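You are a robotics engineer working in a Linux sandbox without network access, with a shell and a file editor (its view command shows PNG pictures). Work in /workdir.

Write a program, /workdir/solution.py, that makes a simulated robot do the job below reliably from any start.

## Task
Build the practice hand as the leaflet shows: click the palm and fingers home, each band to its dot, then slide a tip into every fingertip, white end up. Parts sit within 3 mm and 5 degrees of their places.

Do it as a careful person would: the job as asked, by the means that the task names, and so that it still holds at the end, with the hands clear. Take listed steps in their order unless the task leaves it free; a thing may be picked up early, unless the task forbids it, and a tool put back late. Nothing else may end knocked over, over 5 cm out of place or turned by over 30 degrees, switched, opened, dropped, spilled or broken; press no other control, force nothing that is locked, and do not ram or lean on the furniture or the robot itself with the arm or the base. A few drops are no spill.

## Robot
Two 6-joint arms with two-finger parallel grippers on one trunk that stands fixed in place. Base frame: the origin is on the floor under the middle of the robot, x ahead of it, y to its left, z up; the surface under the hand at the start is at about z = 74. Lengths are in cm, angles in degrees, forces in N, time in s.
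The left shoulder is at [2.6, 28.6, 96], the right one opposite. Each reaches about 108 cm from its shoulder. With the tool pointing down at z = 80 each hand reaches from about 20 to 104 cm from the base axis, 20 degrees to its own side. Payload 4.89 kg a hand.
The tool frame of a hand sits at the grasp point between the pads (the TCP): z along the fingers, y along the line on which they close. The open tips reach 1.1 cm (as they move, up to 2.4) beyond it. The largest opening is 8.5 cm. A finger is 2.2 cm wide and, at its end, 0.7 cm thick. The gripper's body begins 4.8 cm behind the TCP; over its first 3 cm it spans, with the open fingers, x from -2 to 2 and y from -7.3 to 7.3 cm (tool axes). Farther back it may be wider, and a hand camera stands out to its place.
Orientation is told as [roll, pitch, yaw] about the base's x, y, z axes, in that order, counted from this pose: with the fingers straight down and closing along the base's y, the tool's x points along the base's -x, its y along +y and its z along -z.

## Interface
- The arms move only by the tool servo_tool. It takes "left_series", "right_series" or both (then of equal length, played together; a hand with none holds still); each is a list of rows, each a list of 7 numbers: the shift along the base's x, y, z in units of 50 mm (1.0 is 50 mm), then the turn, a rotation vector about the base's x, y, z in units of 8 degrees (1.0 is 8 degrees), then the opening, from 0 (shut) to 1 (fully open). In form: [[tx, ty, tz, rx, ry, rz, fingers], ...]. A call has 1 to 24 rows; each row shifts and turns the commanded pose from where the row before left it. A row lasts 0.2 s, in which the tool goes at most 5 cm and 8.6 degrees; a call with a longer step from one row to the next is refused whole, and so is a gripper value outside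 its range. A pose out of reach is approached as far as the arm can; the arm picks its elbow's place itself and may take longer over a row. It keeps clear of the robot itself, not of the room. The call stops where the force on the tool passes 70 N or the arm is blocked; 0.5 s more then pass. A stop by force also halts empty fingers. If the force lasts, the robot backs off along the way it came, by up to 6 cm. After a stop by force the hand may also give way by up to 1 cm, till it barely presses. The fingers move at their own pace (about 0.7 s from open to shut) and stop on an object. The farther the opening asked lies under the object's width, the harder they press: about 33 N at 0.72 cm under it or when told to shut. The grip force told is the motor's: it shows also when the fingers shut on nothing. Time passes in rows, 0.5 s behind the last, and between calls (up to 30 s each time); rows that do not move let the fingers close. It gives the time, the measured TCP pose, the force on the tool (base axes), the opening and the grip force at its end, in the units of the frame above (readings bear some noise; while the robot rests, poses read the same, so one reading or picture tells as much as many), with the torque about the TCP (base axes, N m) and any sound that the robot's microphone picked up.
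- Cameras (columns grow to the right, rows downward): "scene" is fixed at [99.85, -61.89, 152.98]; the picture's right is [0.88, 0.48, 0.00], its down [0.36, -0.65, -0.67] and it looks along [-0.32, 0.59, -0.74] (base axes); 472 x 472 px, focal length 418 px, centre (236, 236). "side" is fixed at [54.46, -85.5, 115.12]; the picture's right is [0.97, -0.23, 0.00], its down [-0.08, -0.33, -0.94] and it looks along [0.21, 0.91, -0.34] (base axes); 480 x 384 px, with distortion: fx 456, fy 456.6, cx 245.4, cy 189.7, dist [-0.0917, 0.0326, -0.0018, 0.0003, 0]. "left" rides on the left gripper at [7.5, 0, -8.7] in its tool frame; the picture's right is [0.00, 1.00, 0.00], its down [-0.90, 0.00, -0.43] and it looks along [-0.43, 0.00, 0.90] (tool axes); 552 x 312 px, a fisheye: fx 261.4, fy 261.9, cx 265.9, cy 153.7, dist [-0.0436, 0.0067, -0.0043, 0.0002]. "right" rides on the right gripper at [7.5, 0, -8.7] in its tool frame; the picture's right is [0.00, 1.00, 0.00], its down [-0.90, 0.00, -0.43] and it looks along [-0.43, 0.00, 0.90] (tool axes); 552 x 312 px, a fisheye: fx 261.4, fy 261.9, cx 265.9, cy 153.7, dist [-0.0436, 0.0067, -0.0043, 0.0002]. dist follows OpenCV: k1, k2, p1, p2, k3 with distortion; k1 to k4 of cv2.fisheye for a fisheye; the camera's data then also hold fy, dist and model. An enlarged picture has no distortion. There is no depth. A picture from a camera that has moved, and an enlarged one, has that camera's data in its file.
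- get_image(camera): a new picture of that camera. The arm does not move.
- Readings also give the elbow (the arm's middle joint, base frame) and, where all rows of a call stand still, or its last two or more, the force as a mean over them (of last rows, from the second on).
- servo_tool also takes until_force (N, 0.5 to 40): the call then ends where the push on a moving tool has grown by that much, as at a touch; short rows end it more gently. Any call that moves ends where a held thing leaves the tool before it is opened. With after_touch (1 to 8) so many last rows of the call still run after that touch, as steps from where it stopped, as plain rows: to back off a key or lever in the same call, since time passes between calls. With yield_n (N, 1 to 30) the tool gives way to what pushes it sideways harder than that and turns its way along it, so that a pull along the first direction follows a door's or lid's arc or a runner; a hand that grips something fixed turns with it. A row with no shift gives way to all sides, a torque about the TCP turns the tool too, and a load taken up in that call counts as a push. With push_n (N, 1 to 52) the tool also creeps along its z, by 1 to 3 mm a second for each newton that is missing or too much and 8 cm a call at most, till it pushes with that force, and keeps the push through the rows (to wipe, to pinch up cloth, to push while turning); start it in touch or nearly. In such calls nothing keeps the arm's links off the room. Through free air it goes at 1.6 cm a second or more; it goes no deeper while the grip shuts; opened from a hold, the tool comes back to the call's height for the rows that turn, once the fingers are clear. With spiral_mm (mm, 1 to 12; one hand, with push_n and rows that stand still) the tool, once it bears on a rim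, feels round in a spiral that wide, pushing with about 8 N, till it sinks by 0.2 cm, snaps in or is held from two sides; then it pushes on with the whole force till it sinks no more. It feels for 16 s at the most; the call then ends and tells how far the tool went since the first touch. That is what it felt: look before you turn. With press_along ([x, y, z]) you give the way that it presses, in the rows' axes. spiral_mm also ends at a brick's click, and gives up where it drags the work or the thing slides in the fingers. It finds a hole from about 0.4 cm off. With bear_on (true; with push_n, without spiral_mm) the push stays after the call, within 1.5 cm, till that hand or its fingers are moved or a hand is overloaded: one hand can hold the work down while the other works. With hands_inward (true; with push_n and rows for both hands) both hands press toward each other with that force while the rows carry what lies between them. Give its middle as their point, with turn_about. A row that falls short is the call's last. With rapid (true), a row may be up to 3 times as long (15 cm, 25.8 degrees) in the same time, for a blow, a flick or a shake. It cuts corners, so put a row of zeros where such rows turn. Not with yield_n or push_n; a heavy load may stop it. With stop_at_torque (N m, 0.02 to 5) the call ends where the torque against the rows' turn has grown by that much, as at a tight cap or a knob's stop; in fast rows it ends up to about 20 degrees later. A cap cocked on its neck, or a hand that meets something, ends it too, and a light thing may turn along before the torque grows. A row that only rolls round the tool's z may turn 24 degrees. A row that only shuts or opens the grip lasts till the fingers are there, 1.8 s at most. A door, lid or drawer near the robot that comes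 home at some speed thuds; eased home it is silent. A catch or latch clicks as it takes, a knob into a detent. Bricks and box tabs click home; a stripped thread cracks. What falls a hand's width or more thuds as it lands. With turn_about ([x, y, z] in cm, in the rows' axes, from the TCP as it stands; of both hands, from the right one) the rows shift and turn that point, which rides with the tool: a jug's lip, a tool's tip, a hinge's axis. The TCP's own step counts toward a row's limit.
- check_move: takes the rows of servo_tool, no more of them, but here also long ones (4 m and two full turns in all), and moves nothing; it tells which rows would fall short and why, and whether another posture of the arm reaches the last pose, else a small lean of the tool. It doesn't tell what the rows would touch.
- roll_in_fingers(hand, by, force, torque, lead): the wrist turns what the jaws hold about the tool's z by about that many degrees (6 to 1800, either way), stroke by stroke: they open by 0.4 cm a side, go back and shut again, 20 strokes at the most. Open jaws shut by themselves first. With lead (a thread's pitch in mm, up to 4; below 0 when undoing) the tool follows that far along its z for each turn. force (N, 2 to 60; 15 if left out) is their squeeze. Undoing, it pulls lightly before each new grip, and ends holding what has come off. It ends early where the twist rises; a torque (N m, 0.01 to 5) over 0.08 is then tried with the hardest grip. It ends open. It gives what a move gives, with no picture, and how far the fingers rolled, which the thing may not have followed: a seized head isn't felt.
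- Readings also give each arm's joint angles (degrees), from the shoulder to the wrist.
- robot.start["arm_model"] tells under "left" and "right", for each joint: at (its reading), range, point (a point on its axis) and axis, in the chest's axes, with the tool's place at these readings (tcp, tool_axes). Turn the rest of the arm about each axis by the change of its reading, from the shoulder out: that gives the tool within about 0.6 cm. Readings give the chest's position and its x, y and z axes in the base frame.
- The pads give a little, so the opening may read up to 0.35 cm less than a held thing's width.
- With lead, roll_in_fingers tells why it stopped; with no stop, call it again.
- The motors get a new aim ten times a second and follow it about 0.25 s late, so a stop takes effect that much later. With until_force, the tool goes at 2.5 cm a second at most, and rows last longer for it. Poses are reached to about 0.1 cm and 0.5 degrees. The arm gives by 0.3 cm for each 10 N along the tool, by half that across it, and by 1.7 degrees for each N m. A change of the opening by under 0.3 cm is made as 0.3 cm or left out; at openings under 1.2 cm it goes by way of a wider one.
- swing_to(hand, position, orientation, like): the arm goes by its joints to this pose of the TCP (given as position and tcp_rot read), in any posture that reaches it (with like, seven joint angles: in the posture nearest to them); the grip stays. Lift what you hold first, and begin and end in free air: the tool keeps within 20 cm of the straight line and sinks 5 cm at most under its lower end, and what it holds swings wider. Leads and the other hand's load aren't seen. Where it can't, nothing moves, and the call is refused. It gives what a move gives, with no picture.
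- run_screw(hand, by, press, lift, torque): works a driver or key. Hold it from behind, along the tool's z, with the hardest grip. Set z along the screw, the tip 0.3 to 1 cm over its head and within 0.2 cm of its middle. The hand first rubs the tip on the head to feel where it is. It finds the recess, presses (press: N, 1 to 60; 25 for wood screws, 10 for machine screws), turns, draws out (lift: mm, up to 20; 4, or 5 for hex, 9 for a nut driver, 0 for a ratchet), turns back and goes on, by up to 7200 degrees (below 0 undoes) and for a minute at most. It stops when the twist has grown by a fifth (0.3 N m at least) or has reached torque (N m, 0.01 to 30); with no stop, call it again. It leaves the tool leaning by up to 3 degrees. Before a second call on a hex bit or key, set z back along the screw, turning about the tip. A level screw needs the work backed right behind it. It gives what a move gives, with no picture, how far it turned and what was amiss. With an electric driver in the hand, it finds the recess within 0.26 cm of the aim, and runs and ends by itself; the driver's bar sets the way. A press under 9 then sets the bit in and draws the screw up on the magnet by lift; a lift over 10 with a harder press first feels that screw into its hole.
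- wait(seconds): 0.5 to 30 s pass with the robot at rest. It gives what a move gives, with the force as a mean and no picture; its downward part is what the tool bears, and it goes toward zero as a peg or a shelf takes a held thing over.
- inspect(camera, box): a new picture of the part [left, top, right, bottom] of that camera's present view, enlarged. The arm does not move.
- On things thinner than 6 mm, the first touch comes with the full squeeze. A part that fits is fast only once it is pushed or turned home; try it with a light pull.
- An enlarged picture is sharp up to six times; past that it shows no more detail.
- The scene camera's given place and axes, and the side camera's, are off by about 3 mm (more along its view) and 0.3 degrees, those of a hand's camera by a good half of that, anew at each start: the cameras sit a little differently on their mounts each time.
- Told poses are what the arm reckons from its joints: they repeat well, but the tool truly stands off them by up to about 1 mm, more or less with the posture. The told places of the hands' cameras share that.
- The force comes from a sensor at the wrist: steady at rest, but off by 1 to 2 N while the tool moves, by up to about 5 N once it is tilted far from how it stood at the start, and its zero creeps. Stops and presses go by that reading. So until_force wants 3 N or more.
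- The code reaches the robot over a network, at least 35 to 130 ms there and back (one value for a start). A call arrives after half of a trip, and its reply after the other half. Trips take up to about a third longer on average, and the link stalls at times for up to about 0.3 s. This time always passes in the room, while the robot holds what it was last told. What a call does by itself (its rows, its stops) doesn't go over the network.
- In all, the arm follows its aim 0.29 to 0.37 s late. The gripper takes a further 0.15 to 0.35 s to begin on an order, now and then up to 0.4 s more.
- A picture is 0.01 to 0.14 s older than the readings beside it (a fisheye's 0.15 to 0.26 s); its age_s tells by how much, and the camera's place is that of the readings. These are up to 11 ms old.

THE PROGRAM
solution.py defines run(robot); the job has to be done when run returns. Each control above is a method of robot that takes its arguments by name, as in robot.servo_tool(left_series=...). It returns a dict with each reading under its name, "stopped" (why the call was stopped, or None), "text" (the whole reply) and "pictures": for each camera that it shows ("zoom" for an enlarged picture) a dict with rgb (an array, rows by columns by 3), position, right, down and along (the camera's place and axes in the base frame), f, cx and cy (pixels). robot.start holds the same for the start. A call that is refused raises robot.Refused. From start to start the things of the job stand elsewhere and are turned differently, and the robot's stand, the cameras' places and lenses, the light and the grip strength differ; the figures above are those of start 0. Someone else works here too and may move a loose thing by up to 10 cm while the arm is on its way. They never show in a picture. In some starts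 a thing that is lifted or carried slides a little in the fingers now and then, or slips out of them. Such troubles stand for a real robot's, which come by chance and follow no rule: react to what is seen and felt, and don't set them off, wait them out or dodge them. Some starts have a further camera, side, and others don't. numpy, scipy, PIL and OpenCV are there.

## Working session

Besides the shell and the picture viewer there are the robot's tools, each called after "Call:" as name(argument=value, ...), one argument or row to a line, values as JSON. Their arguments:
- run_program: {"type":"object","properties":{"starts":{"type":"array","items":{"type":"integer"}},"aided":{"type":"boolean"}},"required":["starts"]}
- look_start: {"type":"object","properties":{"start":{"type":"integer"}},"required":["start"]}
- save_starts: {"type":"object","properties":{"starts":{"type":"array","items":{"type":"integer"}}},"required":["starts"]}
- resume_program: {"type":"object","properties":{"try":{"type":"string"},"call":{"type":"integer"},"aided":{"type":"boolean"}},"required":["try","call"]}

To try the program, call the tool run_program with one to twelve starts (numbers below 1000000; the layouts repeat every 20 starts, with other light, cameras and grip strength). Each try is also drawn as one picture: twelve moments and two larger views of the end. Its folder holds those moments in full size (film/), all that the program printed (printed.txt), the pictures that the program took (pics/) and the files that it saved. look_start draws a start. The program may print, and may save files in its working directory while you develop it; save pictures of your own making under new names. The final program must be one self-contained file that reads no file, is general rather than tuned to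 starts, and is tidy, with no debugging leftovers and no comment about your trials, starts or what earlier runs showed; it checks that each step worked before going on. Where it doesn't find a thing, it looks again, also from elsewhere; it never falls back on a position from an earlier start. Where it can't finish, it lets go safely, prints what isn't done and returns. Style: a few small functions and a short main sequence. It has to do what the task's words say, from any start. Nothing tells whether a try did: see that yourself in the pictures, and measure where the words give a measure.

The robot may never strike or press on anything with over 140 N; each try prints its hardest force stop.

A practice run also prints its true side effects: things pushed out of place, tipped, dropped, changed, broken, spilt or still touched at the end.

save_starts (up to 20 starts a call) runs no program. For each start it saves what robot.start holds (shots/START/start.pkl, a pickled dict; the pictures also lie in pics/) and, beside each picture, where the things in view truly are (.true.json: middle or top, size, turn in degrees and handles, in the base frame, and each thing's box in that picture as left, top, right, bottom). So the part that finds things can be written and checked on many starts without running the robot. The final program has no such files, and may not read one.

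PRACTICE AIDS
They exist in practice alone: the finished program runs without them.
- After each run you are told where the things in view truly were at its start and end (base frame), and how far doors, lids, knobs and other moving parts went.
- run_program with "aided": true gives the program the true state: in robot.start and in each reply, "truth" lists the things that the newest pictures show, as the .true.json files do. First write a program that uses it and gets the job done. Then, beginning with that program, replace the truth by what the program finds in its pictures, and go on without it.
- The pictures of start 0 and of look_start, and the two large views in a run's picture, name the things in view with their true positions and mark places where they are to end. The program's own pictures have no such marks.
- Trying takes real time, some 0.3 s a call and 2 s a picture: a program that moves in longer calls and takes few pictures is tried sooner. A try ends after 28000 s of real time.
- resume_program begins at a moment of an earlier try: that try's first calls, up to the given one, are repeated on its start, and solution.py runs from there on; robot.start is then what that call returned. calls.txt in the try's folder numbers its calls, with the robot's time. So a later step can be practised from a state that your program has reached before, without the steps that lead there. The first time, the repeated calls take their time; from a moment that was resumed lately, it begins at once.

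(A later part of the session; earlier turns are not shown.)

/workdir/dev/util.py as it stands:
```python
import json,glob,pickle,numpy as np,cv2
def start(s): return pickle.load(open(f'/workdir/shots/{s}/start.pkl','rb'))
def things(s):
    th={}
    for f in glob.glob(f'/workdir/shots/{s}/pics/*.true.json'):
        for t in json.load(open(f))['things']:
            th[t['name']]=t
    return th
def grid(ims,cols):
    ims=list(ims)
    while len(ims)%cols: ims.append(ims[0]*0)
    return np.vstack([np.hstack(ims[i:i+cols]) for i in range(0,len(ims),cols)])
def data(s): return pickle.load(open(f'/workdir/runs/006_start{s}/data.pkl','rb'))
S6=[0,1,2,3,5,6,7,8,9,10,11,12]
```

```bash
cd /workdir/dev; cat p0_geom.py p1_shape.py p2b_parts.py
```

```text
import collections
import functools
import itertools

import cv2
import numpy as np
from scipy.spatial.transform import Rotation

# ---------------------------------------------------------------- poses (4 x 4, cm)

X, Y, Z = np.eye(3)


def unit(v):
    v = np.asarray(v, float)
    return v / np.maximum(np.linalg.norm(v, axis=-1, keepdims=True), 1e-12)


def pose(rotation, position):
    T = np.eye(4)
    T[:3, :3], T[:3, 3] = rotation, position
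    return T


def shift(*v):
    return pose(np.eye(3), np.ravel(v))


def turn(axis, degrees):
    return pose(Rotation.from_rotvec(unit(axis) * np.radians(degrees)).as_matrix(), 0)


def inverse(T):
    return pose(T[:3, :3].T, -T[:3, :3].T @ T[:3, 3])


def apply(T, points):
    return np.asarray(points, float) @ T[:3, :3].T + T[:3, 3]


def gap(A, B):
    """The shift and the turn (a rotation vector in degrees) that lead from pose A to pose B."""
    return B[:3, 3] - A[:3, 3], Rotation.from_matrix(B[:3, :3] @ A[:3, :3].T).as_rotvec(degrees=True)


def nudge(T, step, spin):
    """Pose T shifted, and turned about its own origin, in base axes."""
    return pose(Rotation.from_rotvec(spin, degrees=True).as_matrix() @ T[:3, :3], T[:3, 3] + step)


def size(v):
    return float(np.linalg.norm(v))


def heading(v):
    return float(np.degrees(np.arctan2(v[1], v[0])))


def angle(a, b):
    return float(np.degrees(np.arccos(np.clip(unit(a) @ unit(b), -1, 1))))


DOWN = turn(Y, 180)



# ---------------------------------------------------------------- shapes


def oval(rx, ry, z, x=0.0, y=0.0, power=2.0, corners=32):
    a = np.arange(corners) * 2 * np.pi / corners
    c, s = np.cos(a), np.sin(a)
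    return np.c_[x + rx * np.sign(c) * abs(c) ** (2 / power), y + ry * np.sign(s) * abs(s) ** (2 / power),
                 np.full(corners, z)]


def slab(rx, ry, z, corner, x=0.0, y=0.0):
    """A rectangle with round corners."""
    quarter = np.repeat(np.arange(4), 4)
    a = np.radians(90 * quarter + np.tile([0, 30, 60, 90], 4))
    hub = np.array([[1, 1], [-1, 1], [-1, -1], [1, -1]])[quarter] * [rx - corner, ry - corner]
    return np.c_[hub + corner * np.c_[np.cos(a), np.sin(a)] + [x, y], np.full(16, z)]


def key(outline, z, grow=0.0, x=0.0, y=0.0):
    """The trapezoid of a keyed peg or socket; its wide side faces the front (-x)."""
    front, back, depth = outline
    slope = (front - back) / 2 / depth
    wide = front / 2 + grow * (np.hypot(1, slope) + slope)
    narrow = back / 2 + grow * (np.hypot(1, slope) - slope)
    d = depth / 2 + grow
    return np.array([[-d, wide, z], [-d, -wide, z], [d, -narrow, z], [d, narrow, z]]) + [x, y, 0]


def scatter(triangles, count):
    """Points spread evenly over triangles, with the normals there."""
    a, b, c = triangles.transpose(1, 0, 2)
    normals = np.cross(b - a, c - a)
    area = np.cumsum(np.linalg.norm(normals, axis=1))
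    steps = np.arange(count) + 0.5
    k = np.searchsorted(area, steps / count * area[-1])
    u, v = np.sqrt(steps * 0.7549 % 1)[:, None], (steps * 0.5698 % 1)[:, None]
    return a[k] + u * (b - a)[k] + u * v * (c - b)[k], unit(normals[k])


class Shape:
    """Solids, each a colour and a stack of rings, and marks on them, each a closed line and the way it faces."""

    def __init__(self, solids, marks=()):
        edges, self.faces = [], {}
        for colour, rings in solids:
            rings = np.array(rings, float)
            ends = [np.broadcast_to(r.mean(0), r.shape)[None] for r in (rings[0], rings[-1])]
            a = np.concatenate([ends[0], rings, ends[1]])
            b = np.roll(a, -1, 1)
            normals = unit(np.cross(b[1:] - a[:-1], a[1:] - b[:-1]))
            around = np.stack([a[1:-1], b[1:-1], normals[:-1], normals[1:]], 2)
            along = np.stack([a[1:-2], a[2:-1], normals[1:-1], np.roll(normals, 1, 1)[1:-1]], 2)
            edges += [around.reshape(-1, 4, 3), along.reshape(-1, 4, 3)]
            faces = np.r_[np.stack([a[:-1], b[:-1], b[1:]], 2)[1:], np.stack([a[:-1], b[1:], a[1:]], 2)[:-1]]
            self.faces[colour] = np.r_[self.faces.get(colour, np.zeros((0, 3, 3))), faces.reshape(-1, 3, 3)]
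        count = sum(map(len, edges))
        for line, facing in marks:
            facing = np.broadcast_to(unit(facing), line.shape)
            edges.append(np.stack([line, np.roll(line, -1, 0), facing, facing], 1))
        self.edges, self.triangles = np.concatenate(edges), np.concatenate(list(self.faces.values()))
        self.marked = np.arange(len(self.edges)) >= count
        self.sharp = self.marked | ((self.edges[:, 2] * self.edges[:, 3]).sum(1) < 0.8)
        self.corners = self.edges[:, 0]
        self.middle = (self.corners.min(0) + self.corners.max(0)) / 2
        self.radius = np.linalg.norm(self.corners - self.middle, axis=1).max()

    def skin(self):
        """Points all over the surface and along the sharp edges."""
        a, b, c = self.triangles.transpose(1, 0, 2)
        area = np.linalg.norm(np.cross(b - a, c - a), axis=1).sum() / 2
        lines = [np.linspace(p, q, int(size(q - p) / 0.25) + 1, endpoint=False) for p, q in self.edges[self.sharp & ~self.marked, :2]]
        return np.concatenate([scatter(self.triangles, int(area * 6))[0], *lines])

    def probes(self):
        """For each colour, open points of the surface that show it, with their normals."""
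        found = {}
        for colour, faces in self.faces.items():
            points, normals = scatter(faces, 90)
            bare = [not self.hides(p + 20 * n, p[None], 0.03)[0] for p, n in zip(points, normals)]
            found[colour] = points[bare], normals[bare]
        return found

    def hides(self, eye, points, slack):
        """Which of the points lie behind this shape by more than their slack, seen from the eye."""
        a, b, c = (self.triangles - eye).transpose(1, 0, 2)
        normal = np.cross(b - a, c - a)
        front = (normal * a).sum(1) < -1e-9
        a, b, c, normal = a[front], b[front], c[front], normal[front]
        rays = unit(points - eye)
        inside = (rays @ np.cross(a, b).T <= 0) & (rays @ np.cross(b, c).T <= 0) & (rays @ np.cross(c, a).T <= 0)
        i, j = np.nonzero(inside)
        depth = (normal[j] * a[j]).sum(1) / np.minimum((normal[j] * rays[i]).sum(1), -1e-12)
        behind = depth < (np.linalg.norm(points - eye, axis=1) - slack)[i]
        return np.isin(np.arange(len(points)), i[behind])


# ---------------------------------------------------------------- the kit (cm; z up as built, the front faces -x)

POST_KEY, PEG_KEY = (2.81, 1.68, 1.8), (1.1, 0.66, 0.9)
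SOCKETS = {"thumb": (0, 5.8, 5.2), "index": (0, 3.3, 9.8), "middle": (0, 1.1, 9.8),
           "ring": (0, -1.1, 9.8), "little": (0, -3.3, 9.8)}
FINGERS = {"thumb": ("red", 5.8, 1.02), "index": ("yellow", 7.4, 0.9), "middle": ("green", 8.2, 0.9),
           "ring": ("blue", 7.6, 0.875), "little": ("purple", 6.0, 0.85)}  # band, length, radius
NAIL_BED, BED_LENGTH, SLOT_WIDTH, SLOT_DEPTH = -0.175, 1.5, 0.245, 1.2
TIP_ORDER = ["thumb", "little", "index", "ring", "middle"]  # the lowest first, so that no tip stands in the way


def stand_shape():
    disc = [oval(r, r, z, corners=48) for r, z in [(6.2, 0), (6.2, 1.3), (5.9, 1.6)]]
    post = [key(POST_KEY, 1.6), key(POST_KEY, 6.0), key(POST_KEY, 6.2, -0.2)]
    arrow = np.array([[-5.5, 0, 1.62], [-3.8, -0.9, 1.62], [-3.8, 0.9, 1.62]])
    return Shape([("black", disc), ("white", post)], [(arrow, Z)])


def cuff_shape():
    rings = [oval(2.3 - cut, 3.0 - cut, z) for cut, z in [(0.15, 0), (0, 0.15), (0, 2.05), (0.15, 2.2)]]
    return Shape([("gold", rings)], [(key(POST_KEY, 2.2, 0.085), Z), (key(POST_KEY, 0, 0.085), -Z)])


def finger_shape(band, length, radius):
    def ring(z, part, flat):
        edge = np.arccos(max(-1, NAIL_BED / (part * radius)))
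        a = np.r_[np.linspace(-edge, edge, 15), np.linspace(edge, 2 * np.pi - edge, 11)[1:-1]]
        points = np.c_[part * radius * np.cos(a), part * radius * np.sin(a), np.full(len(a), z)]
        return np.maximum(points, [NAIL_BED if flat else -9, -9, -9])

    step = length - BED_LENGTH
    shaft = [(0.57, 1.017), (0.245 * length, 0.963), (0.39 * length, 1.033), (0.51 * length, 0.958), (0.6 * length, 0.978),
             (step, 0.966)]
    end = [(step + 0.002, 0.966), (length - 0.86, 0.92), (length - 0.53, 0.845), (length - 0.23, 0.68), (length - 0.03, 0.33)]
    body = [ring(*r, False) for r in shaft] + [ring(*r, True) for r in end]
    collar = [oval(radius + 0.02, radius + 0.02, z, corners=24) for z in (0, 0.57)]
    peg = [key(PEG_KEY, -1.4, -0.12), key(PEG_KEY, -1.28), key(PEG_KEY, 0)]
    slot = key((1.15, 1.15, SLOT_WIDTH), step, x=NAIL_BED - SLOT_WIDTH / 2)
    return Shape([("skin", body), (band, collar), ("white", peg)], [(slot, Z)])


def palm_shape():
    body = [oval(rx, ry, z, power=power) for z, rx, ry, power in [
        (0, 1.9, 2.6, 2.2), (1.2, 1.9, 2.65, 2.2), (2.6, 1.85, 3.0, 2.3), (4.2, 1.75, 3.8, 2.6), (6.2, 1.6, 4.25, 3.0),
        (8.2, 1.45, 4.5, 3.6), (9.6, 1.28, 4.56, 4.5), (9.8, 1.1, 4.36, 4.6)]]
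    lobe = [oval(rx, ry, z, y=y, corners=24) for z, rx, ry, y in [
        (1.2, 0.9, 0.65, 2.13), (2.4, 1.47, 1.67, 2.93), (3.65, 1.45, 1.95, 4.22), (4.64, 1.35, 1.68, 5.34), (5.2, 1.15, 1.15, 5.8)]]
    marks = [(key(PEG_KEY, z - sunk, 0.143 - sunk, x, y), Z) for x, y, z in SOCKETS.values() for sunk in (0, 0.12)]
    return Shape([("skin", body), ("skin", lobe)], marks + [(key(POST_KEY, 0, 0.235), -Z)])


def tip_shape():
    pink, white = ([oval(0.085, ry, z, power=4.7, corners=16) for z, ry in rings] for rings in
                   ([(0, 0.55), (2.8, 0.55)], [(2.8, 0.55), (3.54, 0.55), (3.89, 0.455), (4, 0.27)]))
    return Shape([("pink", pink), ("white", white)])


def board_shape(depth, rack, extras=()):
    """A parts board with its rack (x, half depth, height) and whatever else stands on it."""
    x, half, height = rack
    solids = [[slab(depth / 2, 13, z, 0.8) for z in (0, 0.8)], [slab(half, 12.2, z, 0.3, x) for z in (0.8, height)], *extras]
    return Shape([("wood", rings) for rings in solids])


SHAPES = {"stand": stand_shape(), "cuff": cuff_shape(), "palm": palm_shape(), "tip": tip_shape(),
          "left board": board_shape(19.95, (-5.48, 1.6, 2.37), [[key((2.7, 1.62, 1.73), z, g, 5, -4) for z, g in [(0.8, 0), (2.4, 0), (2.6, -0.2)]]]),
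          "right board": board_shape(10.95, (0, 1.2, 2.17)), **{name: finger_shape(*sizes) for name, sizes in FINGERS.items()}}


def shape_of(name):
    return SHAPES["tip" if name.startswith("tip") else name]
```

```bash
cd /workdir/dev; cat p3_arm.py p4_bench.py
```

```text
# ---------------------------------------------------------------- arms

JOINT_LIMITS = np.array([[-100, 100], [-60, 100], [14, 160], [-60, 265], [22, 158], [-172, 172]])
WIDEST = 8.5


class Trouble(Exception):
    """A step did not work."""


def pad_reach(opening):
    """How far the pads reach beyond the TCP."""
    return 2.33 - 1.25 * (max(opening - 0.6, 0) / 7.9) ** 2.2


def hand_boxes(opening, shut_to=None):
    """The gripper as boxes (low corner, high corner) in the tool frame, with what its pads sweep as they shut."""
    shut_to = opening if shut_to is None else shut_to
    side, end, far = opening / 2, pad_reach(opening), pad_reach(shut_to)
    finger = np.array([[[-1.1, shut_to / 2, end - 3.75], [1.1, side + 0.7, far]],
                       [[-0.75, side + 0.7, end - 3.75], [0.75, side + 1.35, far - 0.6]],
                       [[-1.4, shut_to / 2 + 0.1, end - 5.3], [1.4, side + 3.1, far - 3.75]],
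                       [[-1.85, side, end - 7], [1.85, min(side + 4.3, 7.3), far - 5.3]]])
    body = [[[-2, -4.1, -9.6], [2, 4.1, -4.8]], [[-1.85, -7.3, -9.6], [1.85, 7.3, end - 7]], [[-3.8, -3.8, -28], [3.8, 3.8, -9.6]],
            [[-5.2, -1.6, -12.3], [9.3, 1.6, -7.9]]]
    return np.r_[finger, np.sort(finger * [1, -1, 1], axis=1), body]


def box_points(boxes, steps=2):
    """A lattice of points through each box."""
    lattice = np.array(list(itertools.product(np.linspace(0, 1, steps), repeat=3)))
    return boxes[:, :1] + lattice * (boxes[:, 1:] - boxes[:, :1])


def box_gap(boxes, T, points):
    """How far the nearest of the points is from boxes at pose T (below 0: inside), 5 at the most."""
    local = apply(inverse(T), points)
    local = local[((local > boxes.min((0, 1)) - 5) & (local < boxes.max((0, 1)) + 5)).all(1)].T
    outside = np.maximum(boxes[:, 0, :, None] - local, local - boxes[:, 1, :, None]).max(1)
    return float(outside.min(initial=5))


class Arm:
    def __init__(self, robot, side):
        self.robot, self.side = robot, side
        self.outward = 1 if side == "left" else -1
        model = robot.start["arm_model"][side]
        self.turning = [i for i, axis in enumerate(model["axis"]) if any(axis)]
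        self.chest = pose(np.array(robot.start["chest axes"]).T, robot.start["chest position"])
        self.home, self.pivots, self.axes = (np.array(model[k])[self.turning] for k in ("at", "point", "axis"))
        self.home_tool = pose(np.array(model["tool_axes"]).T, model["tcp"])
        self.bias = np.zeros(3)  # brings this arm's readings in line with the other's
        self.lens_error, self.cast = np.eye(4), np.ones(3)
        self.holds, self.in_hand = None, None  # a part's name, and its pose in the tool frame
        self.note(robot.start)
        self.grip = self.opening
        self.lens = robot.start["pictures"][side]
        self.mount = inverse(self.tool) @ camera_pose(self.lens)

    def note(self, reply):
        rpy = Rotation.from_euler("xyz", reply[self.side + "_tcp_rot"], degrees=True)
        self.tool = pose(rpy.as_matrix(), reply[self.side + "_position"] + self.bias) @ DOWN
        self.joints = np.array(reply[self.side + "_joint angles"])[self.turning]
        self.opening = reply[self.side + "_opening"]
        self.force = np.array(reply[self.side + "_ft_force"])
        self.reply = reply

    def chain(self, joints):
        """The tool's pose and each joint's place and axis at these joint angles."""
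        T, places, axes = self.chest, [], []
        for change, pivot, axis in zip(np.radians(joints - self.home), self.pivots, self.axes):
            places.append(apply(T, pivot))
            axes.append(T[:3, :3] @ axis)
            R = cv2.Rodrigues(axis * change)[0]
            T = T @ pose(R, pivot - R @ pivot)
        return T @ self.home_tool, np.array(places), np.array(axes)

    def posture(self, target):
        """Joint angles that give the target pose well within the joints' limits, or None."""
        joints = self.home.copy()
        for _ in range(50):
            T, places, axes = self.chain(joints)
            step, spin = gap(T, target)
            if size(step) < 0.02 and size(spin) < 0.05:
                joints[5] = (joints[5] + 180) % 360 - 180
                return joints if ((joints > JOINT_LIMITS[:, 0]) & (joints < JOINT_LIMITS[:, 1])).all() else None
            J = np.c_[np.radians(np.cross(axes, T[:3, 3] - places)), axes].T
            change = np.linalg.solve(J.T @ J + 1e-4 * np.eye(6), J.T @ np.r_[step, spin])
            joints[5] += change[5] / max(1, abs(change[5]) / 90)
            joints[:5] += change[:5] / max(1, abs(change[:5]).max() / 20)
        return None

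    def line(self, start, target, pace):
        """Poses on the straight way between two poses; a wide turn goes the way that the joints allow."""
        step, spin = gap(start, target)
        ends = [self.posture(T) for T in (start, target)] if size(spin) > 30 else [None]
        by_joints = all(joints is not None for joints in ends)
        sweep = 1.3 * max(size(spin), abs(ends[1] - ends[0]).max()) if by_joints else size(spin)
        way = []
        for part in np.linspace(0, 1, int(np.ceil(max(size(step) / pace, sweep / (2 * pace)))) + 1)[1:-1]:
            way.append(nudge(start, part * step, part * spin))
            if by_joints:
                way[-1][:3, :3] = self.chain(ends[0] + part * (ends[1] - ends[0]))[0][:3, :3]
        return way + [target]

    def row(self, step=(0, 0, 0), spin=(0, 0, 0)):
        return [*(np.array(step) / 5).tolist(), *(np.array(spin) / 8).tolist(), float(np.clip(self.grip / WIDEST, 0, 1))]

    def play(self, rows, **options):
        """Run rows; tells why they were stopped, or None."""
        for i in range(0, len(rows), 24):
            self.note(self.robot.servo_tool(**{self.side + "_series": rows[i:i + 24]}, **options))
            if self.reply["stopped"]:
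                break
        return self.reply["stopped"]

    def follow(self, way, **options):
        """Go through these poses; a short last row lets the tool land exactly."""
        way = [self.tool, *way]
        step, spin = gap(way[-1], way[-2])
        last = 1 / max(size(step) / 0.4, size(spin) / 1.5, 1)
        way[-1:-1] = [nudge(way[-1], last * step, last * spin)] if last < 0.6 else []
        return self.play([self.row(*gap(a, b)) for a, b in zip(way, way[1:])], **options)

    def move(self, target, pace=4.0, **options):
        return self.follow(self.line(self.tool, target, pace), **options)

        self.grip = opening
        self.play([self.row()] * 2)

    def rest(self):
        self.note(self.robot.wait(seconds=0.5))

    def boxes(self):
        """The gripper and what it holds."""
        if not self.holds:
            return hand_boxes(self.opening)
        corners = apply(self.in_hand, shape_of(self.holds).corners)
        return np.r_[hand_boxes(self.opening), [[corners.min(0), corners.max(0)]]]

    def picture(self, point, width):
        """An enlarged picture of about this width round a point."""
        centre = apply(inverse(self.tool @ self.mount), [point])
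        u, v = fisheye_pixels(self.lens, centre)[0]
        half = max(22, np.arctan(width / 2 / size(centre)) * self.lens["f"])
        rows, columns = self.lens["rgb"].shape[:2]
        box = np.clip([u - half, v - half, u + half, v + half], 0, [columns, rows] * 2).astype(int)
        if min(box[2:] - box[:2]) < 16:
            raise Trouble("the place to look at is out of the camera's view")
        return self.robot.inspect(camera=self.side, box=box.tolist())["pictures"]["zoom"]

    def viewpoint(self, point, bearing, lean, distance):
        """The tool pose whose camera sees the point along a bearing, leaning from straight down."""
        T = turn(Z, bearing) @ turn(Y, 14 - lean) @ DOWN
        return pose(T[:3, :3], point - distance * sight(bearing, lean) - T[:3, :3] @ self.mount[:3, 3])


def sight(bearing, lean):
    return -(turn(Z, bearing) @ turn(Y, -lean))[:3, 2]


# ---------------------------------------------------------------- the bench: what stands where, and moving among it

TABLE = 74.0
WALL_SIDE, WALL_BACK, TABLE_FRONT = 59.5, 55.5, -23.0  # from the stand
LEAFLET = np.mgrid[18:30:2, -26:26:2, 0:28:2].reshape(3, -1).T  # the space that it may take up, from the stand


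class Bench:
    def __init__(self, robot):
        self.left, self.right = Arm(robot, "left"), Arm(robot, "right")
        self.places = {}  # the poses of the things that are known and not in a hand
        self.built, self.tipped = [], []  # the parts that are in place, and the fingers that have a tip

    @property
    def centre(self):
        return self.places["stand"][:3, 3]

    def other(self, arm):
        return self.right if arm is self.left else self.left

    def obstacles(self, arm=None, but=()):
        """Points on all known things; for an arm, also on the other hand."""
        points = [apply(T, shape_of(name).skin) for name, T in self.places.items() if name not in but]
        points.append(LEAFLET + self.centre if "stand" in self.places else np.zeros((0, 3)))
        if arm:
            points.append(apply(self.other(arm).tool, box_points(self.other(arm).boxes(), 7).reshape(-1, 3)))
        return np.concatenate(points)

    def room(self, boxes, T, points):
        """How far boxes at pose T stay from the points, the table and the walls."""
        corners = apply(T, box_points(boxes)).reshape(-1, 3)
        walls = (self.centre[:2] + [WALL_BACK, WALL_SIDE] - corners[:, :2]).min() if "stand" in self.places else 5
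        return min(box_gap(boxes, T, points), corners[:, 2].min() - TABLE, walls)

    def reaches(self, arm, T):
        """Whether an arm can take a pose with its wrist off the wall and above the things."""
        joints = arm.posture(T)
        if joints is None:
            return False
        wrist = arm.chain(joints)[1][3:]
        return wrist[:, 2].min() > TABLE + 19 and ("stand" not in self.places or wrist[:, 1].max() < self.centre[1] + WALL_SIDE - 6.2)

    def go(self, arm, target, pace=4.0):
        """Bring a tool to a pose: up, across and down, as high as the things in the way ask."""
        boxes, points = arm.boxes(), self.obstacles(arm)
        need = min(2.0, *(self.room(boxes, T, points) - 0.05 for T in (arm.tool, target)))
        best = -np.inf, None
        for height in min(arm.tool[2, 3], target[2, 3]) + np.arange(0, 36, 4):
            stops = [arm.tool, *(shift(0, 0, max(0, height - T[2, 3])) @ T for T in (arm.tool, target)), target]
            legs = [arm.line(a, b, pace / 2) for a, b in zip(stops, stops[1:]) if not np.allclose(a, b)]
            clear = min((self.room(boxes, T, points) for leg in legs for T in leg), default=need)
            if clear > best[0] + 0.1 and all(self.reaches(arm, T) for T in stops[1:3] if T[2, 3] == height > stops[0][2, 3]):
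                best = clear, legs
            if best[0] >= need:
                break
        if best[0] < min(need, 0.3):
            raise Trouble(f"the {arm.side} hand has no free way")
        way = [T for leg in best[1] for T in [*leg[1:-1:2], leg[-1], leg[-1]]][:-1]
        stopped = way and arm.follow(way)
        step, spin = gap(arm.tool, target)
        if stopped or size(step) > 1 or size(spin) > 4:
            raise Trouble(f"the {arm.side} hand did not get to its place ({stopped})")

    def park(self, arm):
        """Take a hand off to its own side."""
        x, y = (self.centre[0] - 20, self.centre[1] + 30 * arm.outward) if "stand" in self.places else (50, 42 * arm.outward)
        if arm.outward * (arm.tool[1, 3] - y) < -2 or arm.tool[2, 3] < TABLE + 16:
            self.go(arm, shift(max(x, 45), y, TABLE + 29) @ DOWN)

    def view(self, arm, point, width):
        """A picture from where a hand is."""
        picture = arm.picture(point, width)
        blinds = [corners for a in (self.left, self.right) for corners in apply(a.tool, box_points(hand_boxes(a.opening)[:8]))]
        return View(picture, shift(arm.bias) @ camera_pose(picture) @ arm.lens_error, arm.cast, blinds)

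    def look(self, arm, point, width, distance, wishes):
        """A picture for each wish (bearing, lean), from the nearest direction that the hand can take."""
        directions = list(itertools.product(range(-150, 151, 15), (8, 14, 25, 35, 45, 55)))
        views, points = [], self.obstacles(arm)
        for bearing, lean in wishes:
            directions.sort(key=lambda d: angle(sight(*d), sight(bearing, lean)) + 0.2 * abs(d[0] - bearing))
            for direction in directions[:70]:
                T = arm.viewpoint(point, *direction, distance)
                if self.reaches(arm, T) and self.room(arm.boxes(), T, points) > 2:
                    self.go(arm, T)
                    arm.rest()
                    views.append(self.view(arm, point, width))
                    directions = [d for d in directions if angle(sight(*d), sight(*direction)) > 12]
                    break
        if not views:
            raise Trouble(f"the {arm.side} hand cannot look there")
        return views
```

```bash
cd /workdir/dev; cat p2_view.py p2c_find.py p5_look.py
```

```text
# ---------------------------------------------------------------- pictures

COLOURS = {  # hue from, to; saturation from, to; brightness from, to
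    "skin": (15, 30, 0.2, 0.85, 0.12, 2), "wood": (31, 52, 0.15, 0.66, 0.15, 2), "gold": (33, 52, 0.6, 1, 0.15, 2),
    "pink": (-20, 15, 0.18, 0.65, 0.2, 2), "white": (-30, 330, 0, 0.22, 0.3, 2), "black": (-30, 330, 0, 1, 0, 0.22),
    "red": (-15, 10, 0.62, 1, 0.12, 2), "yellow": (42, 66, 0.6, 1, 0.2, 2), "green": (85, 140, 0.45, 1, 0.08, 2),
    "blue": (205, 245, 0.45, 1, 0.1, 2), "purple": (258, 305, 0.4, 1, 0.1, 2), "mat": (125, 180, 0.12, 0.55, 0.15, 2),
}


def camera_pose(picture):
    axes = np.array([picture["right"], picture["down"], picture["along"]]).T
    return pose(Rotation.from_matrix(axes).as_matrix(), picture["position"])


def fisheye_pixels(lens, points):
    """Where points, given in the camera's frame, show in its plain picture."""
    off = np.maximum(np.hypot(points[:, 0], points[:, 1]), 1e-9)
    t = np.arctan2(off, points[:, 2])
    bent = t * (1 + sum(k * t ** (2 * i + 2) for i, k in enumerate(lens["dist"])))
    return points[:, :2] * (bent / off)[:, None] * [lens["f"], lens["fy"]] + [lens["cx"], lens["cy"]]


def colour_cast(rgb):
    """The tint of the grey that fills most of a picture."""
    pixels = rgb[::4, ::4].reshape(-1, 3).astype(float)
    tint = np.log(pixels[(pixels.min(1) > 50) & (pixels.max(1) < 250)])
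    tint -= tint.mean(1, keepdims=True)
    cast = np.zeros(3)
    for limit in (0.25, 0.12, 0.06, 0.04):
        near = np.ptp(tint - cast, axis=1) < limit
        if near.sum() > 200:
            cast = np.median(tint[near], 0)
    return np.exp(cast)


class View:
    """An enlarged picture with the pose of its camera; what the blinds (corners of boxes) cover is left out."""

    def __init__(self, picture, camera, cast, blinds=()):
        self.pose = camera
        self.focal, self.centre = picture["f"], np.array([picture["cx"], picture["cy"]]) - 0.5
        self.image = cv2.GaussianBlur(picture["rgb"].astype(np.float32), (0, 0), 0.8)
        self.cast, self.masks = cast, {}
        self.open = np.pad(np.ones(np.array(self.image.shape[:2]) - 10, np.uint8), 5)
        for corners in blinds:
            self.blind(corners)

    def blind(self, points):
        if apply(inverse(self.pose), points)[:, 2].min() > 0.5:
            cv2.fillConvexPoly(self.open, cv2.convexHull(self.project(points).astype(np.int32)), 0)

    def project(self, points):
        q = apply(inverse(self.pose), points)
        return q[..., :2] / np.maximum(q[..., 2:], 1e-3) * self.focal + self.centre

    def cells(self, points):
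        u, v = np.moveaxis(np.clip(self.project(points) + 0.5, 0, np.array(self.open.shape[::-1]) - 1).astype(int), -1, 0)
        return v, u

    def shows(self, points):
        return self.open[self.cells(points)] > 0

    def mask(self, *colours):
        """How far each pixel has one of these colours, from 0 to 1."""
        if colours not in self.masks:
            hue, saturation, brightness = cv2.split(cv2.cvtColor(self.image / np.float32(255 * self.cast), cv2.COLOR_RGB2HSV))
            hue = (hue + 30) % 360 - 30 - 3.5 * (self.image[..., 0] > 250)
            inside = [(h0 <= hue) & (hue <= h1) & (s0 <= saturation) & (saturation <= s1) & (b0 <= brightness) & (brightness <= b1)
                      for h0, h1, s0, s1, b0, b1 in map(COLOURS.get, colours)]
            self.masks[colours] = cv2.GaussianBlur(np.any(inside, 0).astype(np.float32), (0, 0), 1.0)
        return self.masks[colours]

    def read(self, colour, points):
        """The mask of a colour at these points; nan where the picture does not show them."""
        cells = self.cells(points)
        return np.where(self.open[cells] > 0, self.mask(colour)[cells], np.nan)


def visible(points, view, others):
    """Which of the points no other thing (shape, pose) hides from a view."""
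    seen = np.ones(len(points), bool)
    for shape, T in others:
        seen[seen] = ~shape.hides(apply(inverse(T), view.pose[:3, 3]), apply(inverse(T), points[seen]), 0.05)
    return seen


def colour_shares(shape, T, views, others=(), shifts=np.zeros((1, 3))):
    """For each colour of a shape at pose T, and each of several shifts: the share of it that shows that colour."""
    shares = []
    for colour, (points, normals) in shape.probes.items():
        points, normals = apply(T, points), normals @ T[:3, :3].T
        hits = count = np.zeros(len(shifts))
        for view in views:
            facing = points[normals @ unit(view.pose[:3, 3] - points.mean(0) - shifts.mean(0)) > 0.3]
            values = view.read(colour, facing[visible(facing, view, others)] + shifts[:, None])
            hits, count = hits + np.nansum(values, 1), count + np.where(np.isnan(values), 0.2, 1).sum(1)
        shares.append((hits + 1) / (count + 2))
    return np.array(shares)


def colour_match(*arguments, **options):
    return np.exp(np.log(colour_shares(*arguments, **options)).mean(0))


def outline(shape, T, view, others, rim_only):
    """Points on the edges of a shape that a view should show, with the edges' directions in the picture."""
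    eye, edges = apply(inverse(T), view.pose[:3, 3]), shape.edges
    one, two = (edges[:, 2:] * unit(eye - edges[:, :1])).sum(2).T
    edges, marked = (a[(one * two < 0) | (shape.sharp & (np.maximum(one, two) > 0.15) & (not rim_only))]
                     for a in (edges, shape.marked))
    line = np.diff(view.project(apply(T, edges[:, :2])), axis=1)[:, 0]
    length = np.minimum(np.linalg.norm(line, axis=1), 2000)
    ends = np.cumsum(length)
    places = np.arange(2, ends[-1], max(5, ends[-1] / 500))
    k = np.searchsorted(ends, places)
    local = edges[k, 1] + ((ends[k] - places) / length[k])[:, None] * (edges[k, 0] - edges[k, 1])
    points = apply(T, local)
    seen = view.shows(points) & ~shape.hides(eye, local, np.where(marked[k], 0.25, 0.1))
    seen[seen] = visible(points[seen], view, others)
    return points[seen], unit(line[k][seen])


def nearest_edges(image, pixels, tangents, reach):
    """How far the nearest strong edge lies across each tangent, in pixels, and how clear it is."""
    step = max(1.0, reach / 10)
    across = np.arange(-int(reach / step) - 2, int(reach / step) + 3) * step
    normals, profile = tangents @ [[0, 1], [-1, 0]], 0
    for along in (-2, 0, 2):
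        grid = ((pixels + along * tangents)[:, None] + across[:, None] * normals[:, None]).astype(np.float32)
        profile = profile + np.atleast_3d(cv2.remap(image, grid, None, cv2.INTER_LINEAR, borderMode=cv2.BORDER_REPLICATE)) / 3
    slope = np.linalg.norm(profile[:, 2:] - profile[:, :-2], axis=2)
    before, here, after, across = slope[:, :-2], slope[:, 1:-1], slope[:, 2:], across[2:-2]
    clear = np.where((here >= before) & (here > after) & (here > 4), np.minimum(here / 25, 1), 0)
    best = np.arange(len(pixels)), (np.sqrt(clear) * np.exp(-1.5 * (across / reach) ** 2)).argmax(1)
    between = 0.5 * (before - after)[best] / np.minimum((before - 2 * here + after)[best], -1e-6)
    return normals, across[best[1]] + step * np.clip(between, -0.5, 0.5), clear[best]


def fit(shape, T, views, reaches, spread=(1.0, 10.0), others=(), by_colour=False, calibrate=False):
    """Move a shape from pose T until its edges lie on those in the views; gives the pose and the share that do.

    reaches: how far to look for edges in each round (cm). spread: how far it may have to move and turn.
    by_colour: go by the outline of its colours. calibrate: also correct the camera's pose in all views alike.
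    Each picture may also slide a little by itself, since the arm's readings are not exact.
    """
    mount = [0.12, 0.12, 0.35, 0.12, 0.12, 0.12] if calibrate else [1e-6] * 6
    sigma = np.r_[np.repeat(spread, 6 // len(spread)), mount, [0.025] * 2 * len(views)]
    moved, share = np.zeros(len(sigma)), 0.0
    for reach in reaches:
        middle, rows = apply(T, shape.middle), []
        for i, view in enumerate(views):
            points, tangents = outline(shape, T, view, others, by_colour)
            if len(points):
                q, own = apply(inverse(view.pose), points), slice(12 + 2 * i, 14 + 2 * i)
                scale = view.focal / q[:, 2].mean()
                pixels, span = view.project(points) + scale * moved[own], max(2.5, reach * scale)
                image = 40 * view.mask(*[c for c in shape.faces if c != "white"]) if by_colour else view.image
                normals, off, clear = nearest_edges(image, pixels, tangents, span)
                local = np.c_[normals * view.focal, -(normals * (pixels - view.centre)).sum(1)] / q[:, 2:]
                world, J = local @ view.pose[:3, :3].T, np.zeros((len(q), len(sigma)))
                J[:, :12] = np.c_[world, np.radians(np.cross(points - middle, world)), -local, -np.radians(np.cross(q, local))]
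                J[:, own] = scale * normals
                rows.append((J * 4 / span, off * 4 / span, clear))
        if not rows:
            return T, 0.0
        (J, off, clear), change = map(np.concatenate, zip(*rows)), np.zeros(len(sigma))
        for _ in range(8):
            weight = clear / (1 + (off - J @ change) ** 2) / 6
            change = np.linalg.solve(J.T @ (J * weight[:, None]) + np.diag(sigma ** -2), J.T @ (weight * off) - moved / sigma ** 2)
        moved += change
        T = nudge(T @ shift(shape.middle), change[:3], change[3:6]) @ shift(-shape.middle)
        for view in views if calibrate else ():
            view.pose = view.pose @ nudge(np.eye(4), change[6:9], change[9:12])
        share = float(np.mean(np.sqrt(clear) / (1 + ((off - J @ change) / 2) ** 4)))
    return T, share


COARSE, FINE = (1.0, 0.7, 0.5, 0.35), (0.25, 0.18, 0.12, 0.08, 0.05)


def resting(shape, tilt, level):
    """The pose of a shape, tilted so, that rests at a level with its middle over the origin."""
    return shift(*-apply(tilt, shape.middle)[:2], level - apply(tilt, shape.corners)[:, 2].min()) @ tilt


def guesses(shape, rests, views, area, count, yaws=range(0, 360, 12), step=0.5):
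    """The poses, from a grid over an area (x from, to, y from, to), at which the views show a shape's colours best."""
    grid = np.mgrid[area[0]:area[1]:step, area[2]:area[3]:step, 0:1].reshape(3, -1).T
    found = []
    for rest in rests:
        heart = grid + apply(rest, shape.middle)
        votes = sum(np.nan_to_num(view.read(colour, heart)) for view in views for colour in shape.faces if colour != "white")
        shifts = grid[votes > 0.4 * max(votes.max(), 1)]
        for yaw in yaws if len(shifts) else ():
            scores = colour_match(shape, turn(Z, yaw) @ rest, views, shifts=shifts)
            found.append((scores.max(), shift(shifts[scores.argmax()]) @ turn(Z, yaw) @ rest))
    chosen = []
    for score, T in sorted(found, key=lambda f: -f[0]):
        if len(chosen) < count and all(size(gap(T, other)[0]) > 4 or size(gap(T, other)[1]) > 25 for _, other in chosen):
            chosen.append((score, T))
    return [T for _, T in chosen]


# ---------------------------------------------------------------- finding things

UPRIGHT, FACE_UP, FACE_DOWN = np.eye(4), turn(Y, 90), turn(Y, -90)
TIPS = [f"tip {n}" for n in range(1, 6)]
PARTS = ["palm", "cuff", *FINGERS, *TIPS]
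RACKS = {"left": (-5.48, 2.4), "right": (0.05, 1.0)}  # x and z of the seats on each board


def recognise(shape, starts, views, others=(), twists=(0,), spread=(1.0, 15.0), coarse=COARSE):
    """The best fit from several first guesses, each also twisted about its own axis; gives the pose and its merit."""
    results = []
    for T in starts:
        T = fit(shape, T, views, coarse, spread, by_colour=True)[0]
        results += [fit(shape, T @ turn(Z, twist), views, FINE, spread) for twist in twists]
    if not results:
        return None, 0.0
    T = max(results, key=lambda r: r[1] * colour_match(shape, r[0], views)[0])[0]
    T, share = fit(shape, T, views, FINE[2:], spread, others)
    shown = [part for colour, part in zip(shape.faces, colour_shares(shape, T, views, others)[:, 0]) if colour != "white"]
    return T, share * min(1.0, min(shown) / 0.25)


def around(point, radius):
    return point[0] - radius, point[0] + radius, point[1] - radius, point[1] + radius


def within(area, T):
    return area[0] < T[0, 3] < area[1] and area[2] < T[1, 3] < area[3]


def twists_of(name):
    """The turns about its own axis that leave a part's outline much the same."""
    return range(0, 360, 30) if name in FINGERS else (0, 180) if name == "cuff" else (0,)


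def nearby(bench, name, T):
    """The known things that may hide a part at pose T."""
    return [(shape_of(n), place) for n, place in bench.places.items()
            if n != name and size(apply(place, shape_of(n).middle) - T[:3, 3]) < shape_of(n).radius + 10]


def search(bench, name, views, area):
    """Where in an area the views show a loose part, in a rack or lying about; gives the pose and its merit."""
    shape, found = shape_of(name), [(None, 0.0)]
    side = "right" if name in TIPS else "left"
    if side + " board" in bench.places and name not in ("cuff", "palm"):
        slots = [bench.places[side + " board"] @ shift(RACKS[side][0], y, RACKS[side][1]) for y in range(-10, 11, 5)]
        taken = [T[:3, 3] for n, T in bench.places.items() if n != name and n in (*FINGERS, *TIPS)]
        slots = [T for T in slots if within(area, T) and all(size(T[:3, 3] - place) > 1 for place in taken)]
        for T in sorted(slots, key=lambda T: -colour_match(shape, T, views, nearby(bench, name, T))[0])[:2]:
            found.append(recognise(shape, [T], views, nearby(bench, name, T), spread=(0.15, 2.0), coarse=()))
    if max(merit for _, merit in found) < 0.5:
        tilts = {"cuff": [UPRIGHT], "palm": [UPRIGHT, FACE_UP, FACE_DOWN]}.get(name, [FACE_UP])
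        starts = guesses(shape, [resting(shape, tilt, TABLE + 0.4) for tilt in tilts], views, area, 2 if name in FINGERS else 8)
        if starts:
            found.append(recognise(shape, starts, views, nearby(bench, name, starts[0]), twists_of(name)))
    return max(found, key=lambda f: f[1])


def find_stand(bench):
    """Find the stand, and by it how each hand's camera sits on its mount."""
    shape, flat = SHAPES["stand"], (1, 1, 0.1, 0.2, 0.2, 10)
    bench.park(bench.right)
    for spot in [(68, 5), (68, -15), (68, 25), (50, 5)]:
        wide = bench.look(bench.left, np.r_[spot, TABLE], 62, 46, [(0, 14)])
        starts = guesses(shape, [shift(0, 0, TABLE)], wide, around(spot, 28), 6, yaws=range(0, 360, 45))
        T, merit = recognise(shape, starts, wide, spread=flat)
        if merit > 0.4:
            break
    else:
        raise Trouble("the stand is not to be seen")
    bench.places["stand"] = T
    for arm in (bench.left, bench.right):
        bench.park(bench.other(arm))
        wishes = [(0, 14), (-75 * arm.outward, 14), (75 * arm.outward, 14), (-45 * arm.outward, 45)]
        views = bench.look(arm, bench.centre + 3 * Z, 13, 25, wishes)
        T, _ = recognise(shape, [bench.places["stand"]], views, twists=range(0, 360, 15), spread=flat)
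        told = views[0].pose
        T, share = fit(shape, T, views, (0.5, 0.35) + FINE, flat, calibrate=True)
        if share < 0.5:
            raise Trouble("the stand does not look as it should")
        arm.lens_error = arm.lens_error @ inverse(told) @ views[0].pose
        if arm is bench.left:
            bench.places["stand"] = T
        else:
            arm.bias += bench.centre - T[:3, 3]
            arm.rest()


def survey(bench, side, wanted, again=0):
    """Look over the left (1), middle (0) or right (-1) of the table; note anew the wanted parts and those known there."""
    arm, spot = bench.right if side < 0 else bench.left, bench.centre + [-3 if side else -6, 30 * side, 1]
    bench.park(bench.other(arm))
    views = bench.look(arm, spot, 50, 42, [(-30 * arm.outward, 8 + 20 * again), (60 * arm.outward, 25 - 10 * again), (20 * again, 42)])
    arm.cast = np.median([colour_cast(view.image) for view in views], 0)
    for view in views:
        view.cast = arm.cast
    if side:
        shape = SHAPES[arm.side + " board"]
        starts = guesses(shape, [shift(0, 0, TABLE)], views, around(spot, 16), 4, yaws=range(-48, 49, 6), step=1)
        T, merit = recognise(shape, starts, views, spread=(3, 3, 0.1, 0.2, 0.2, 10), coarse=(4, 3, 2, 1.5, 1, 0.6))
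        if merit > 0.35:
            bench.places[arm.side + " board"] = T
            views += [bench.view(arm, apply(T, [RACKS[arm.side][0], y, 4]), 16) for y in (-6, 6)]
    area = np.clip(around(spot, 27), *(np.repeat(bench.centre[:2] + limit, 2) for limit in ([TABLE_FRONT, -WALL_SIDE], [21, WALL_SIDE])))
    known = [n for n in PARTS if n in bench.places and n not in bench.built and within(around(spot, 20), bench.places[n])]
    for name in {*known, *wanted}:
        bench.places.pop(name, None)
    for name in [n for n in PARTS if n in known or n in wanted]:
        T, merit = search(bench, name, views, area)
        if merit > 0.4:
            bench.places[name] = T


def examine(bench, name):
    """Look closely where a part was seen; gives the views if it is there, and notes its exact pose."""
    shape, T = shape_of(name), bench.places[name]
    middle = apply(T, shape.middle)
    arm = bench.left if middle[1] > bench.centre[1] - 8 else bench.right
    bench.park(bench.other(arm))
    front = heading(T[:3, 0])
    wishes = ([(front, 45), (front + 70 * arm.outward, 25)] if angle(T[:3, 2], Z) < 20 and name not in ("cuff", "palm")
              else [(-40 * arm.outward, 35), (100 * arm.outward, 35), (20 * arm.outward, 8)])
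    views = bench.look(arm, middle, 2 * shape.radius + 2, 27, wishes)
    T, merit = recognise(shape, [T], views, nearby(bench, name, T), twists_of(name), spread=(0.3, 4.0), coarse=())
    if merit < 0.62:
        T, merit = search(bench, name, views, around(middle, 4))
    if merit < 0.55:
        del bench.places[name]
        return None
    bench.places[name] = T
    return views


def find(bench, name):
    """Make sure where a loose part is; gives close views of it."""
    first = -1 if name in TIPS else 1
    for again, side in [(None, None), *itertools.product((0, 1), (first, 0, -first))]:
        if side is not None:
            survey(bench, side, [name], again)
        views = name in bench.places and examine(bench, name)
        if views:
            return views
    raise Trouble("it is not to be seen")
```

```bash
cd /workdir/dev; cat p6_grip.py; cat t_p.py lib.py dbg.py e3.py
```

```text
# ---------------------------------------------------------------- grips

Grip = collections.namedtuple("Grip", "tool width opening cost builds")  # tool: its pose in the part's frame
STANDOFF = 5.0


def grip_family(frames, width, depths, builds, cost=0.0, tilts=(0,), slides=(0,), margins=(1.4, 0.7)):
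    """Grips round frames (z the way in, y the way that the jaws close, the origin between the pads), each both ways round."""
    for (frame, extra), depth, tilt, slide, margin, flip in itertools.product(frames, depths, tilts, slides, margins, (0, 180)):
        tool = frame @ turn(Y, tilt) @ shift(slide, 0, depth - pad_reach(width)) @ turn(Z, flip)
        penalty = cost + extra + 0.25 * abs(depths[0] - depth) + 0.004 * abs(tilt) + 0.1 * abs(slide) + 0.1 * (margins[0] - margin)
        yield Grip(tool, width, min(WIDEST, width + margin), penalty, builds)


@functools.cache
def grips_of(name):
    """The grips that fit on a part. Those from above, by its front and back, can build it in."""
    def above(z, y=0.0):
        return shift(0, y, z) @ turn(Z, 90) @ DOWN

    def beside(z, roll):
        return shift(0, 0, z) @ turn(Z, roll) @ turn(Y, 90)

    if name == "cuff":
        options = dict(depths=(0.75, 0.4, 0.1), builds=True, tilts=(0, 20, -20))
        grips = [*grip_family([(above(1.1), 0)], 4.6, slides=(0, 0.5, -0.5), **options),
                 *grip_family([(above(1.1) @ turn(Z, 90), 0.2)], 6.0, **options)]
    elif name == "palm":
        wrist = [(beside(z, side + roll), 0.008 * abs(roll) + 0.5 * (0.1 - z)) for side in (0, 180) for roll in range(-30, 31, 10) for z in (0.1, -0.2)]
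        grips = [*grip_family([(above(7.6, y), 0.1 * abs(y - 0.3)) for y in (0.3, -1.2, 1.8)], 3.1, (1.0,), True, tilts=(0, 20, -20)),
                 *grip_family(wrist, 5.25, (1.0, 0.6, 0.3), False, tilts=(0, 20, -20), margins=(1.2, 0.6))]
    elif name in FINGERS:
        _, length, radius = FINGERS[name]
        rolls = range(0, 360, 10)
        grips = [*grip_family([(above(length - BED_LENGTH), 0)], 1.94 * radius, (1.7, 1.2), True, tilts=(0, 12, -12), slides=(0, 0.3, -0.3)),
                 *grip_family([(beside(z, roll), 0.05 * (z - 1)) for roll in rolls for z in (1.0, 0.4 * length)], 2.04 * radius,
                              (0.7, 0.45, 0.25), False, tilts=(0, 25, -25))]
        if length + 1.4 < WIDEST - 1:
            grips += grip_family([(beside(length / 2 - 0.7, roll) @ turn(Z, 90), 0) for roll in rolls], length + 1.37, (0.65,), False, margins=(1.4,))
    else:
        grips = [*grip_family([(above(4.0), 0)], 0.17, (0.9,), True, tilts=(0, 12, -12), slides=(0, 0.35, -0.35), margins=(1.15,)),
                 *grip_family([(beside(1.0, side), 0) for side in (0, 180)], 1.1, (0.0,), False, margins=(1.2,))]
    skin = shape_of(name).skin
    return [g for g in grips if box_gap(hand_boxes(g.opening), g.tool, skin) > 0.12 and box_gap(hand_boxes(g.width), g.tool, skin) > -0.16]


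def goal_of(bench, name):
    """Where a part belongs, and the name of what it goes onto."""
    if name in ("cuff", "palm"):
        base, offset = "stand", (0, 0, 1.6 if name == "cuff" else 3.8)
    elif name in FINGERS:
        base, offset = "palm", SOCKETS[name]
    else:
        base = next(finger for finger in TIP_ORDER if finger not in bench.tipped)
        offset = (NAIL_BED - SLOT_WIDTH / 2, 0, FINGERS[base][1] - BED_LENGTH - SLOT_DEPTH)
    return bench.places[base] @ shift(offset), base


def room_to_build(bench, arm, name, tool, width, points):
    """The room that a hand has when it sets a part in its place, holding it so (tool: its pose in the part's frame)."""
    T = goal_of(bench, name)[0] @ tool
    room = bench.room(hand_boxes(min(WIDEST, width + 1.0), width), T, points)
    return room if room > 0 and bench.reaches(arm, T) and bench.reaches(arm, shift(0, 0, 5) @ T) else -1.0


def hands_apart(one, other):
    """How far two hands on the same part stay from each other."""
    points = apply(one.tool, box_points(hand_boxes(one.opening, one.width), 5).reshape(-1, 3))
    return box_gap(hand_boxes(other.opening, other.width), other.tool, points)


def ranked_grips(bench, arm, name, clearance):
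    """An arm's grips on a part with enough clearance (a function of the grip), the most useful first."""
    points = bench.obstacles(but=[name])
    building = {a: {id(g): room_to_build(bench, a, name, g.tool, g.width, points) for g in grips_of(name) if g.builds}
                for a in (arm, bench.other(arm))}
    takeovers = [g for g in grips_of(name) if building[bench.other(arm)].get(id(g), -1) > 0.15]
    takeovers.sort(key=lambda g: g.cost)
    free = [(min(room, 0.5) - g.cost, g) for g in grips_of(name) for room in [clearance(g)] if room > 0.1]
    ranked = []
    for score, g in sorted(free, key=lambda f: -f[0]):
        if building[arm].get(id(g), -1) > 0.1:
            score += 2 + min(building[arm][id(g)], 0.5)
        elif len(ranked) < 60 and any(hands_apart(g, other) > 0.3 for other in takeovers[:16]):
            score += 0.5
        ranked.append((score, g))
    return sorted(ranked, key=lambda r: -r[0])


def best_pick(bench, name):
    """The arm and grip with which to pick a part up, or None."""
    T, points = bench.places[name], bench.obstacles(but=[name])
    points = points[np.linalg.norm(points - T[:3, 3], axis=1) < 32]
    flat = name in TIPS and angle(T[:3, 2], Z) > 60

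    @functools.cache
    def room(index):
        g = grips_of(name)[index]
        lean = angle((T @ g.tool)[:3, 2], -Z)
        if lean > 50:
            return -1.0
        boxes, tool = hand_boxes(g.opening, g.width), shift(0, 0, 0.4 * flat) @ T @ g.tool
        return min(bench.room(boxes, tool @ shift(0, 0, -back), points) for back in (0, 2.5))

    numbers, choices = {id(g): i for i, g in enumerate(grips_of(name))}, []
    for arm in (bench.left, bench.right):
        if arm.outward * (T[1, 3] - bench.centre[1]) > -14:
            usable = 0
            for score, g in ranked_grips(bench, arm, name, lambda g: room(numbers[id(g)])):
                tool = T @ g.tool
                if bench.reaches(arm, tool) and bench.reaches(arm, tool @ shift(0, 0, -STANDOFF)):
                    choices.append((score - 0.003 * angle(tool[:3, 2], -Z) - 0.0005 * abs(arm.posture(tool)[5]), arm, g))
                    usable += 1
                    if usable == 12:
                        break
    return max(choices, key=lambda c: c[0], default=(0, None, None))[1:]
from lib import *
import sys
P=pickle.load(open('places20.pkl','rb'))
for n in PARTS[:4]+TIPS[:1]: t=time.time(); print(n,len(grips_of(n)),sum(g.builds for g in grips_of(n)),round(time.time()-t,1),end='; ')
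print()
for s in sorted(P) if len(sys.argv)<2 else map(int,sys.argv[1:]):
    b=Bench(FakeRobot(s)); b.places=dict(P[s]); line=f'{s:2d} '; t=time.time()
    for n in ['cuff','palm',*FINGERS,*TIPS]:
        arm,g=best_pick(b,n); G,base=goal_of(b,n)
        if g is None: line+=f'{n}:NONE '
        else:
            T=b.places[n]@g.tool; r=b.room(hand_boxes(g.opening,g.width),T,b.obstacles(but=[n])); rb=room_to_build(b,arm,n,g.tool,g.width,b.obstacles(but=[n]))
            if n in PARTS[:3] or s in (0,5) or min(r,rb)<.25: line+=f'{n}:{arm.side[0]} w{g.width:.1f} c{g.cost:.2f} r{r:.2f} '+(f'b{rb:.2f} ' if g.builds else '')+f'l{angle(T[:3,2],-Z):.0f} | '
        b.places[n]=G; b.built.append(n)
        if n in TIPS: b.tipped.append(base)
    print(line,round(time.time()-t,1))
"""everything in final form, for offline work"""
for f in ('p0_geom','p1_shape','p2_view','p2c_find','p2b_parts','p3_arm','p4_bench','p5_look','p6_grip'): exec(open(f'/workdir/dev/{f}.py').read())
import pickle,time
from util import *
np.set_printoptions(precision=3, suppress=True, linewidth=160)
def draw(items, v, scale=1.0, label=''):
    im = cv2.resize(v.image[..., ::-1].clip(0,255).astype(np.uint8),None,fx=scale,fy=scale,interpolation=cv2.INTER_CUBIC if scale>1 else cv2.INTER_AREA)
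    for shape,T in items:
        for p in v.project(outline(shape, T, v, (), False)[0]): cv2.circle(im, tuple(np.round(((p+.5)*scale-.5) * 16).astype(int)), 9, (255, 255, 0), -1, cv2.LINE_AA, 4)
    cv2.putText(im,label,(3,14),0,0.5,(0,255,255),1)
    return im
def rpy(T): return Rotation.from_matrix(T[:3,:3]).as_euler('xyz',degrees=True)
def views6(s,names,side='L'):
    e,cast,_=pickle.load(open('/workdir/dev/cal6.pkl','rb'))[s][side]; d=data(s)[0]
    return [View(d[n],camera_pose(d[n])@e,cast) for n in names if n in d]
S9=[4,13,14,15,16,17,18,19]
def toview(d):
    v=View.__new__(View); v.__dict__.update(d); v.image=v.image.astype(np.float32); v.masks={}; return v
def load9(s):
    L,P=pickle.load(open(f'/workdir/runs/009_start{s}/views.pkl','rb')); return [[toview(d) for d in vs] for vs in L],P
class FakeRobot:
    def __init__(s,n): s.start=start(n)


# ================================================================ development hooks
import pickle, time as _time, traceback
np.set_printoptions(precision=2, suppress=True, linewidth=170)
def rpy(T): return Rotation.from_matrix(T[:3,:3]).as_euler('xyz',degrees=True)
def draw(items, v, name):
    im = v.image[..., ::-1].clip(0,255).astype(np.uint8).copy(); im[v.open==0]=im[v.open==0]//2+60
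    for shape,T in items:
        for p in v.project(outline(shape, T, v, (), False)[0]): cv2.circle(im, tuple(np.round(p * 16).astype(int)), 9, (255, 255, 0), -1, cv2.LINE_AA, 4)
    cv2.imwrite(name+'.jpg',im)
TN={'palm':'practice palm','cuff':'gold wrist cuff','thumb':'practice thumb','stand':'hand stand'}
_search=search; _survey=survey; LOG=[]
def search(bench,name,views,area):
    t=_time.time(); T,m=_search(bench,name,views,area)
    if not LOG or LOG[-1] is not views: LOG.append(views)
    print(name,round(m,2),end='; '); return T,m
def run(robot):
    b=Bench(robot)
    try:
        find_stand(b)
        survey(b,1,PARTS[:7]); survey(b,-1,TIPS)
        for n in PARTS[:3]:
            LOG.append(find(b,n))
    except Exception: traceback.print_exc(file=__import__('sys').stdout)
    for vs in LOG:
        for v in vs: v.masks={}; v.image=v.image.round().astype(np.uint8)
    pickle.dump(([[v.__dict__ for v in vs] for vs in LOG],b.places),open('views.pkl','wb'))
```

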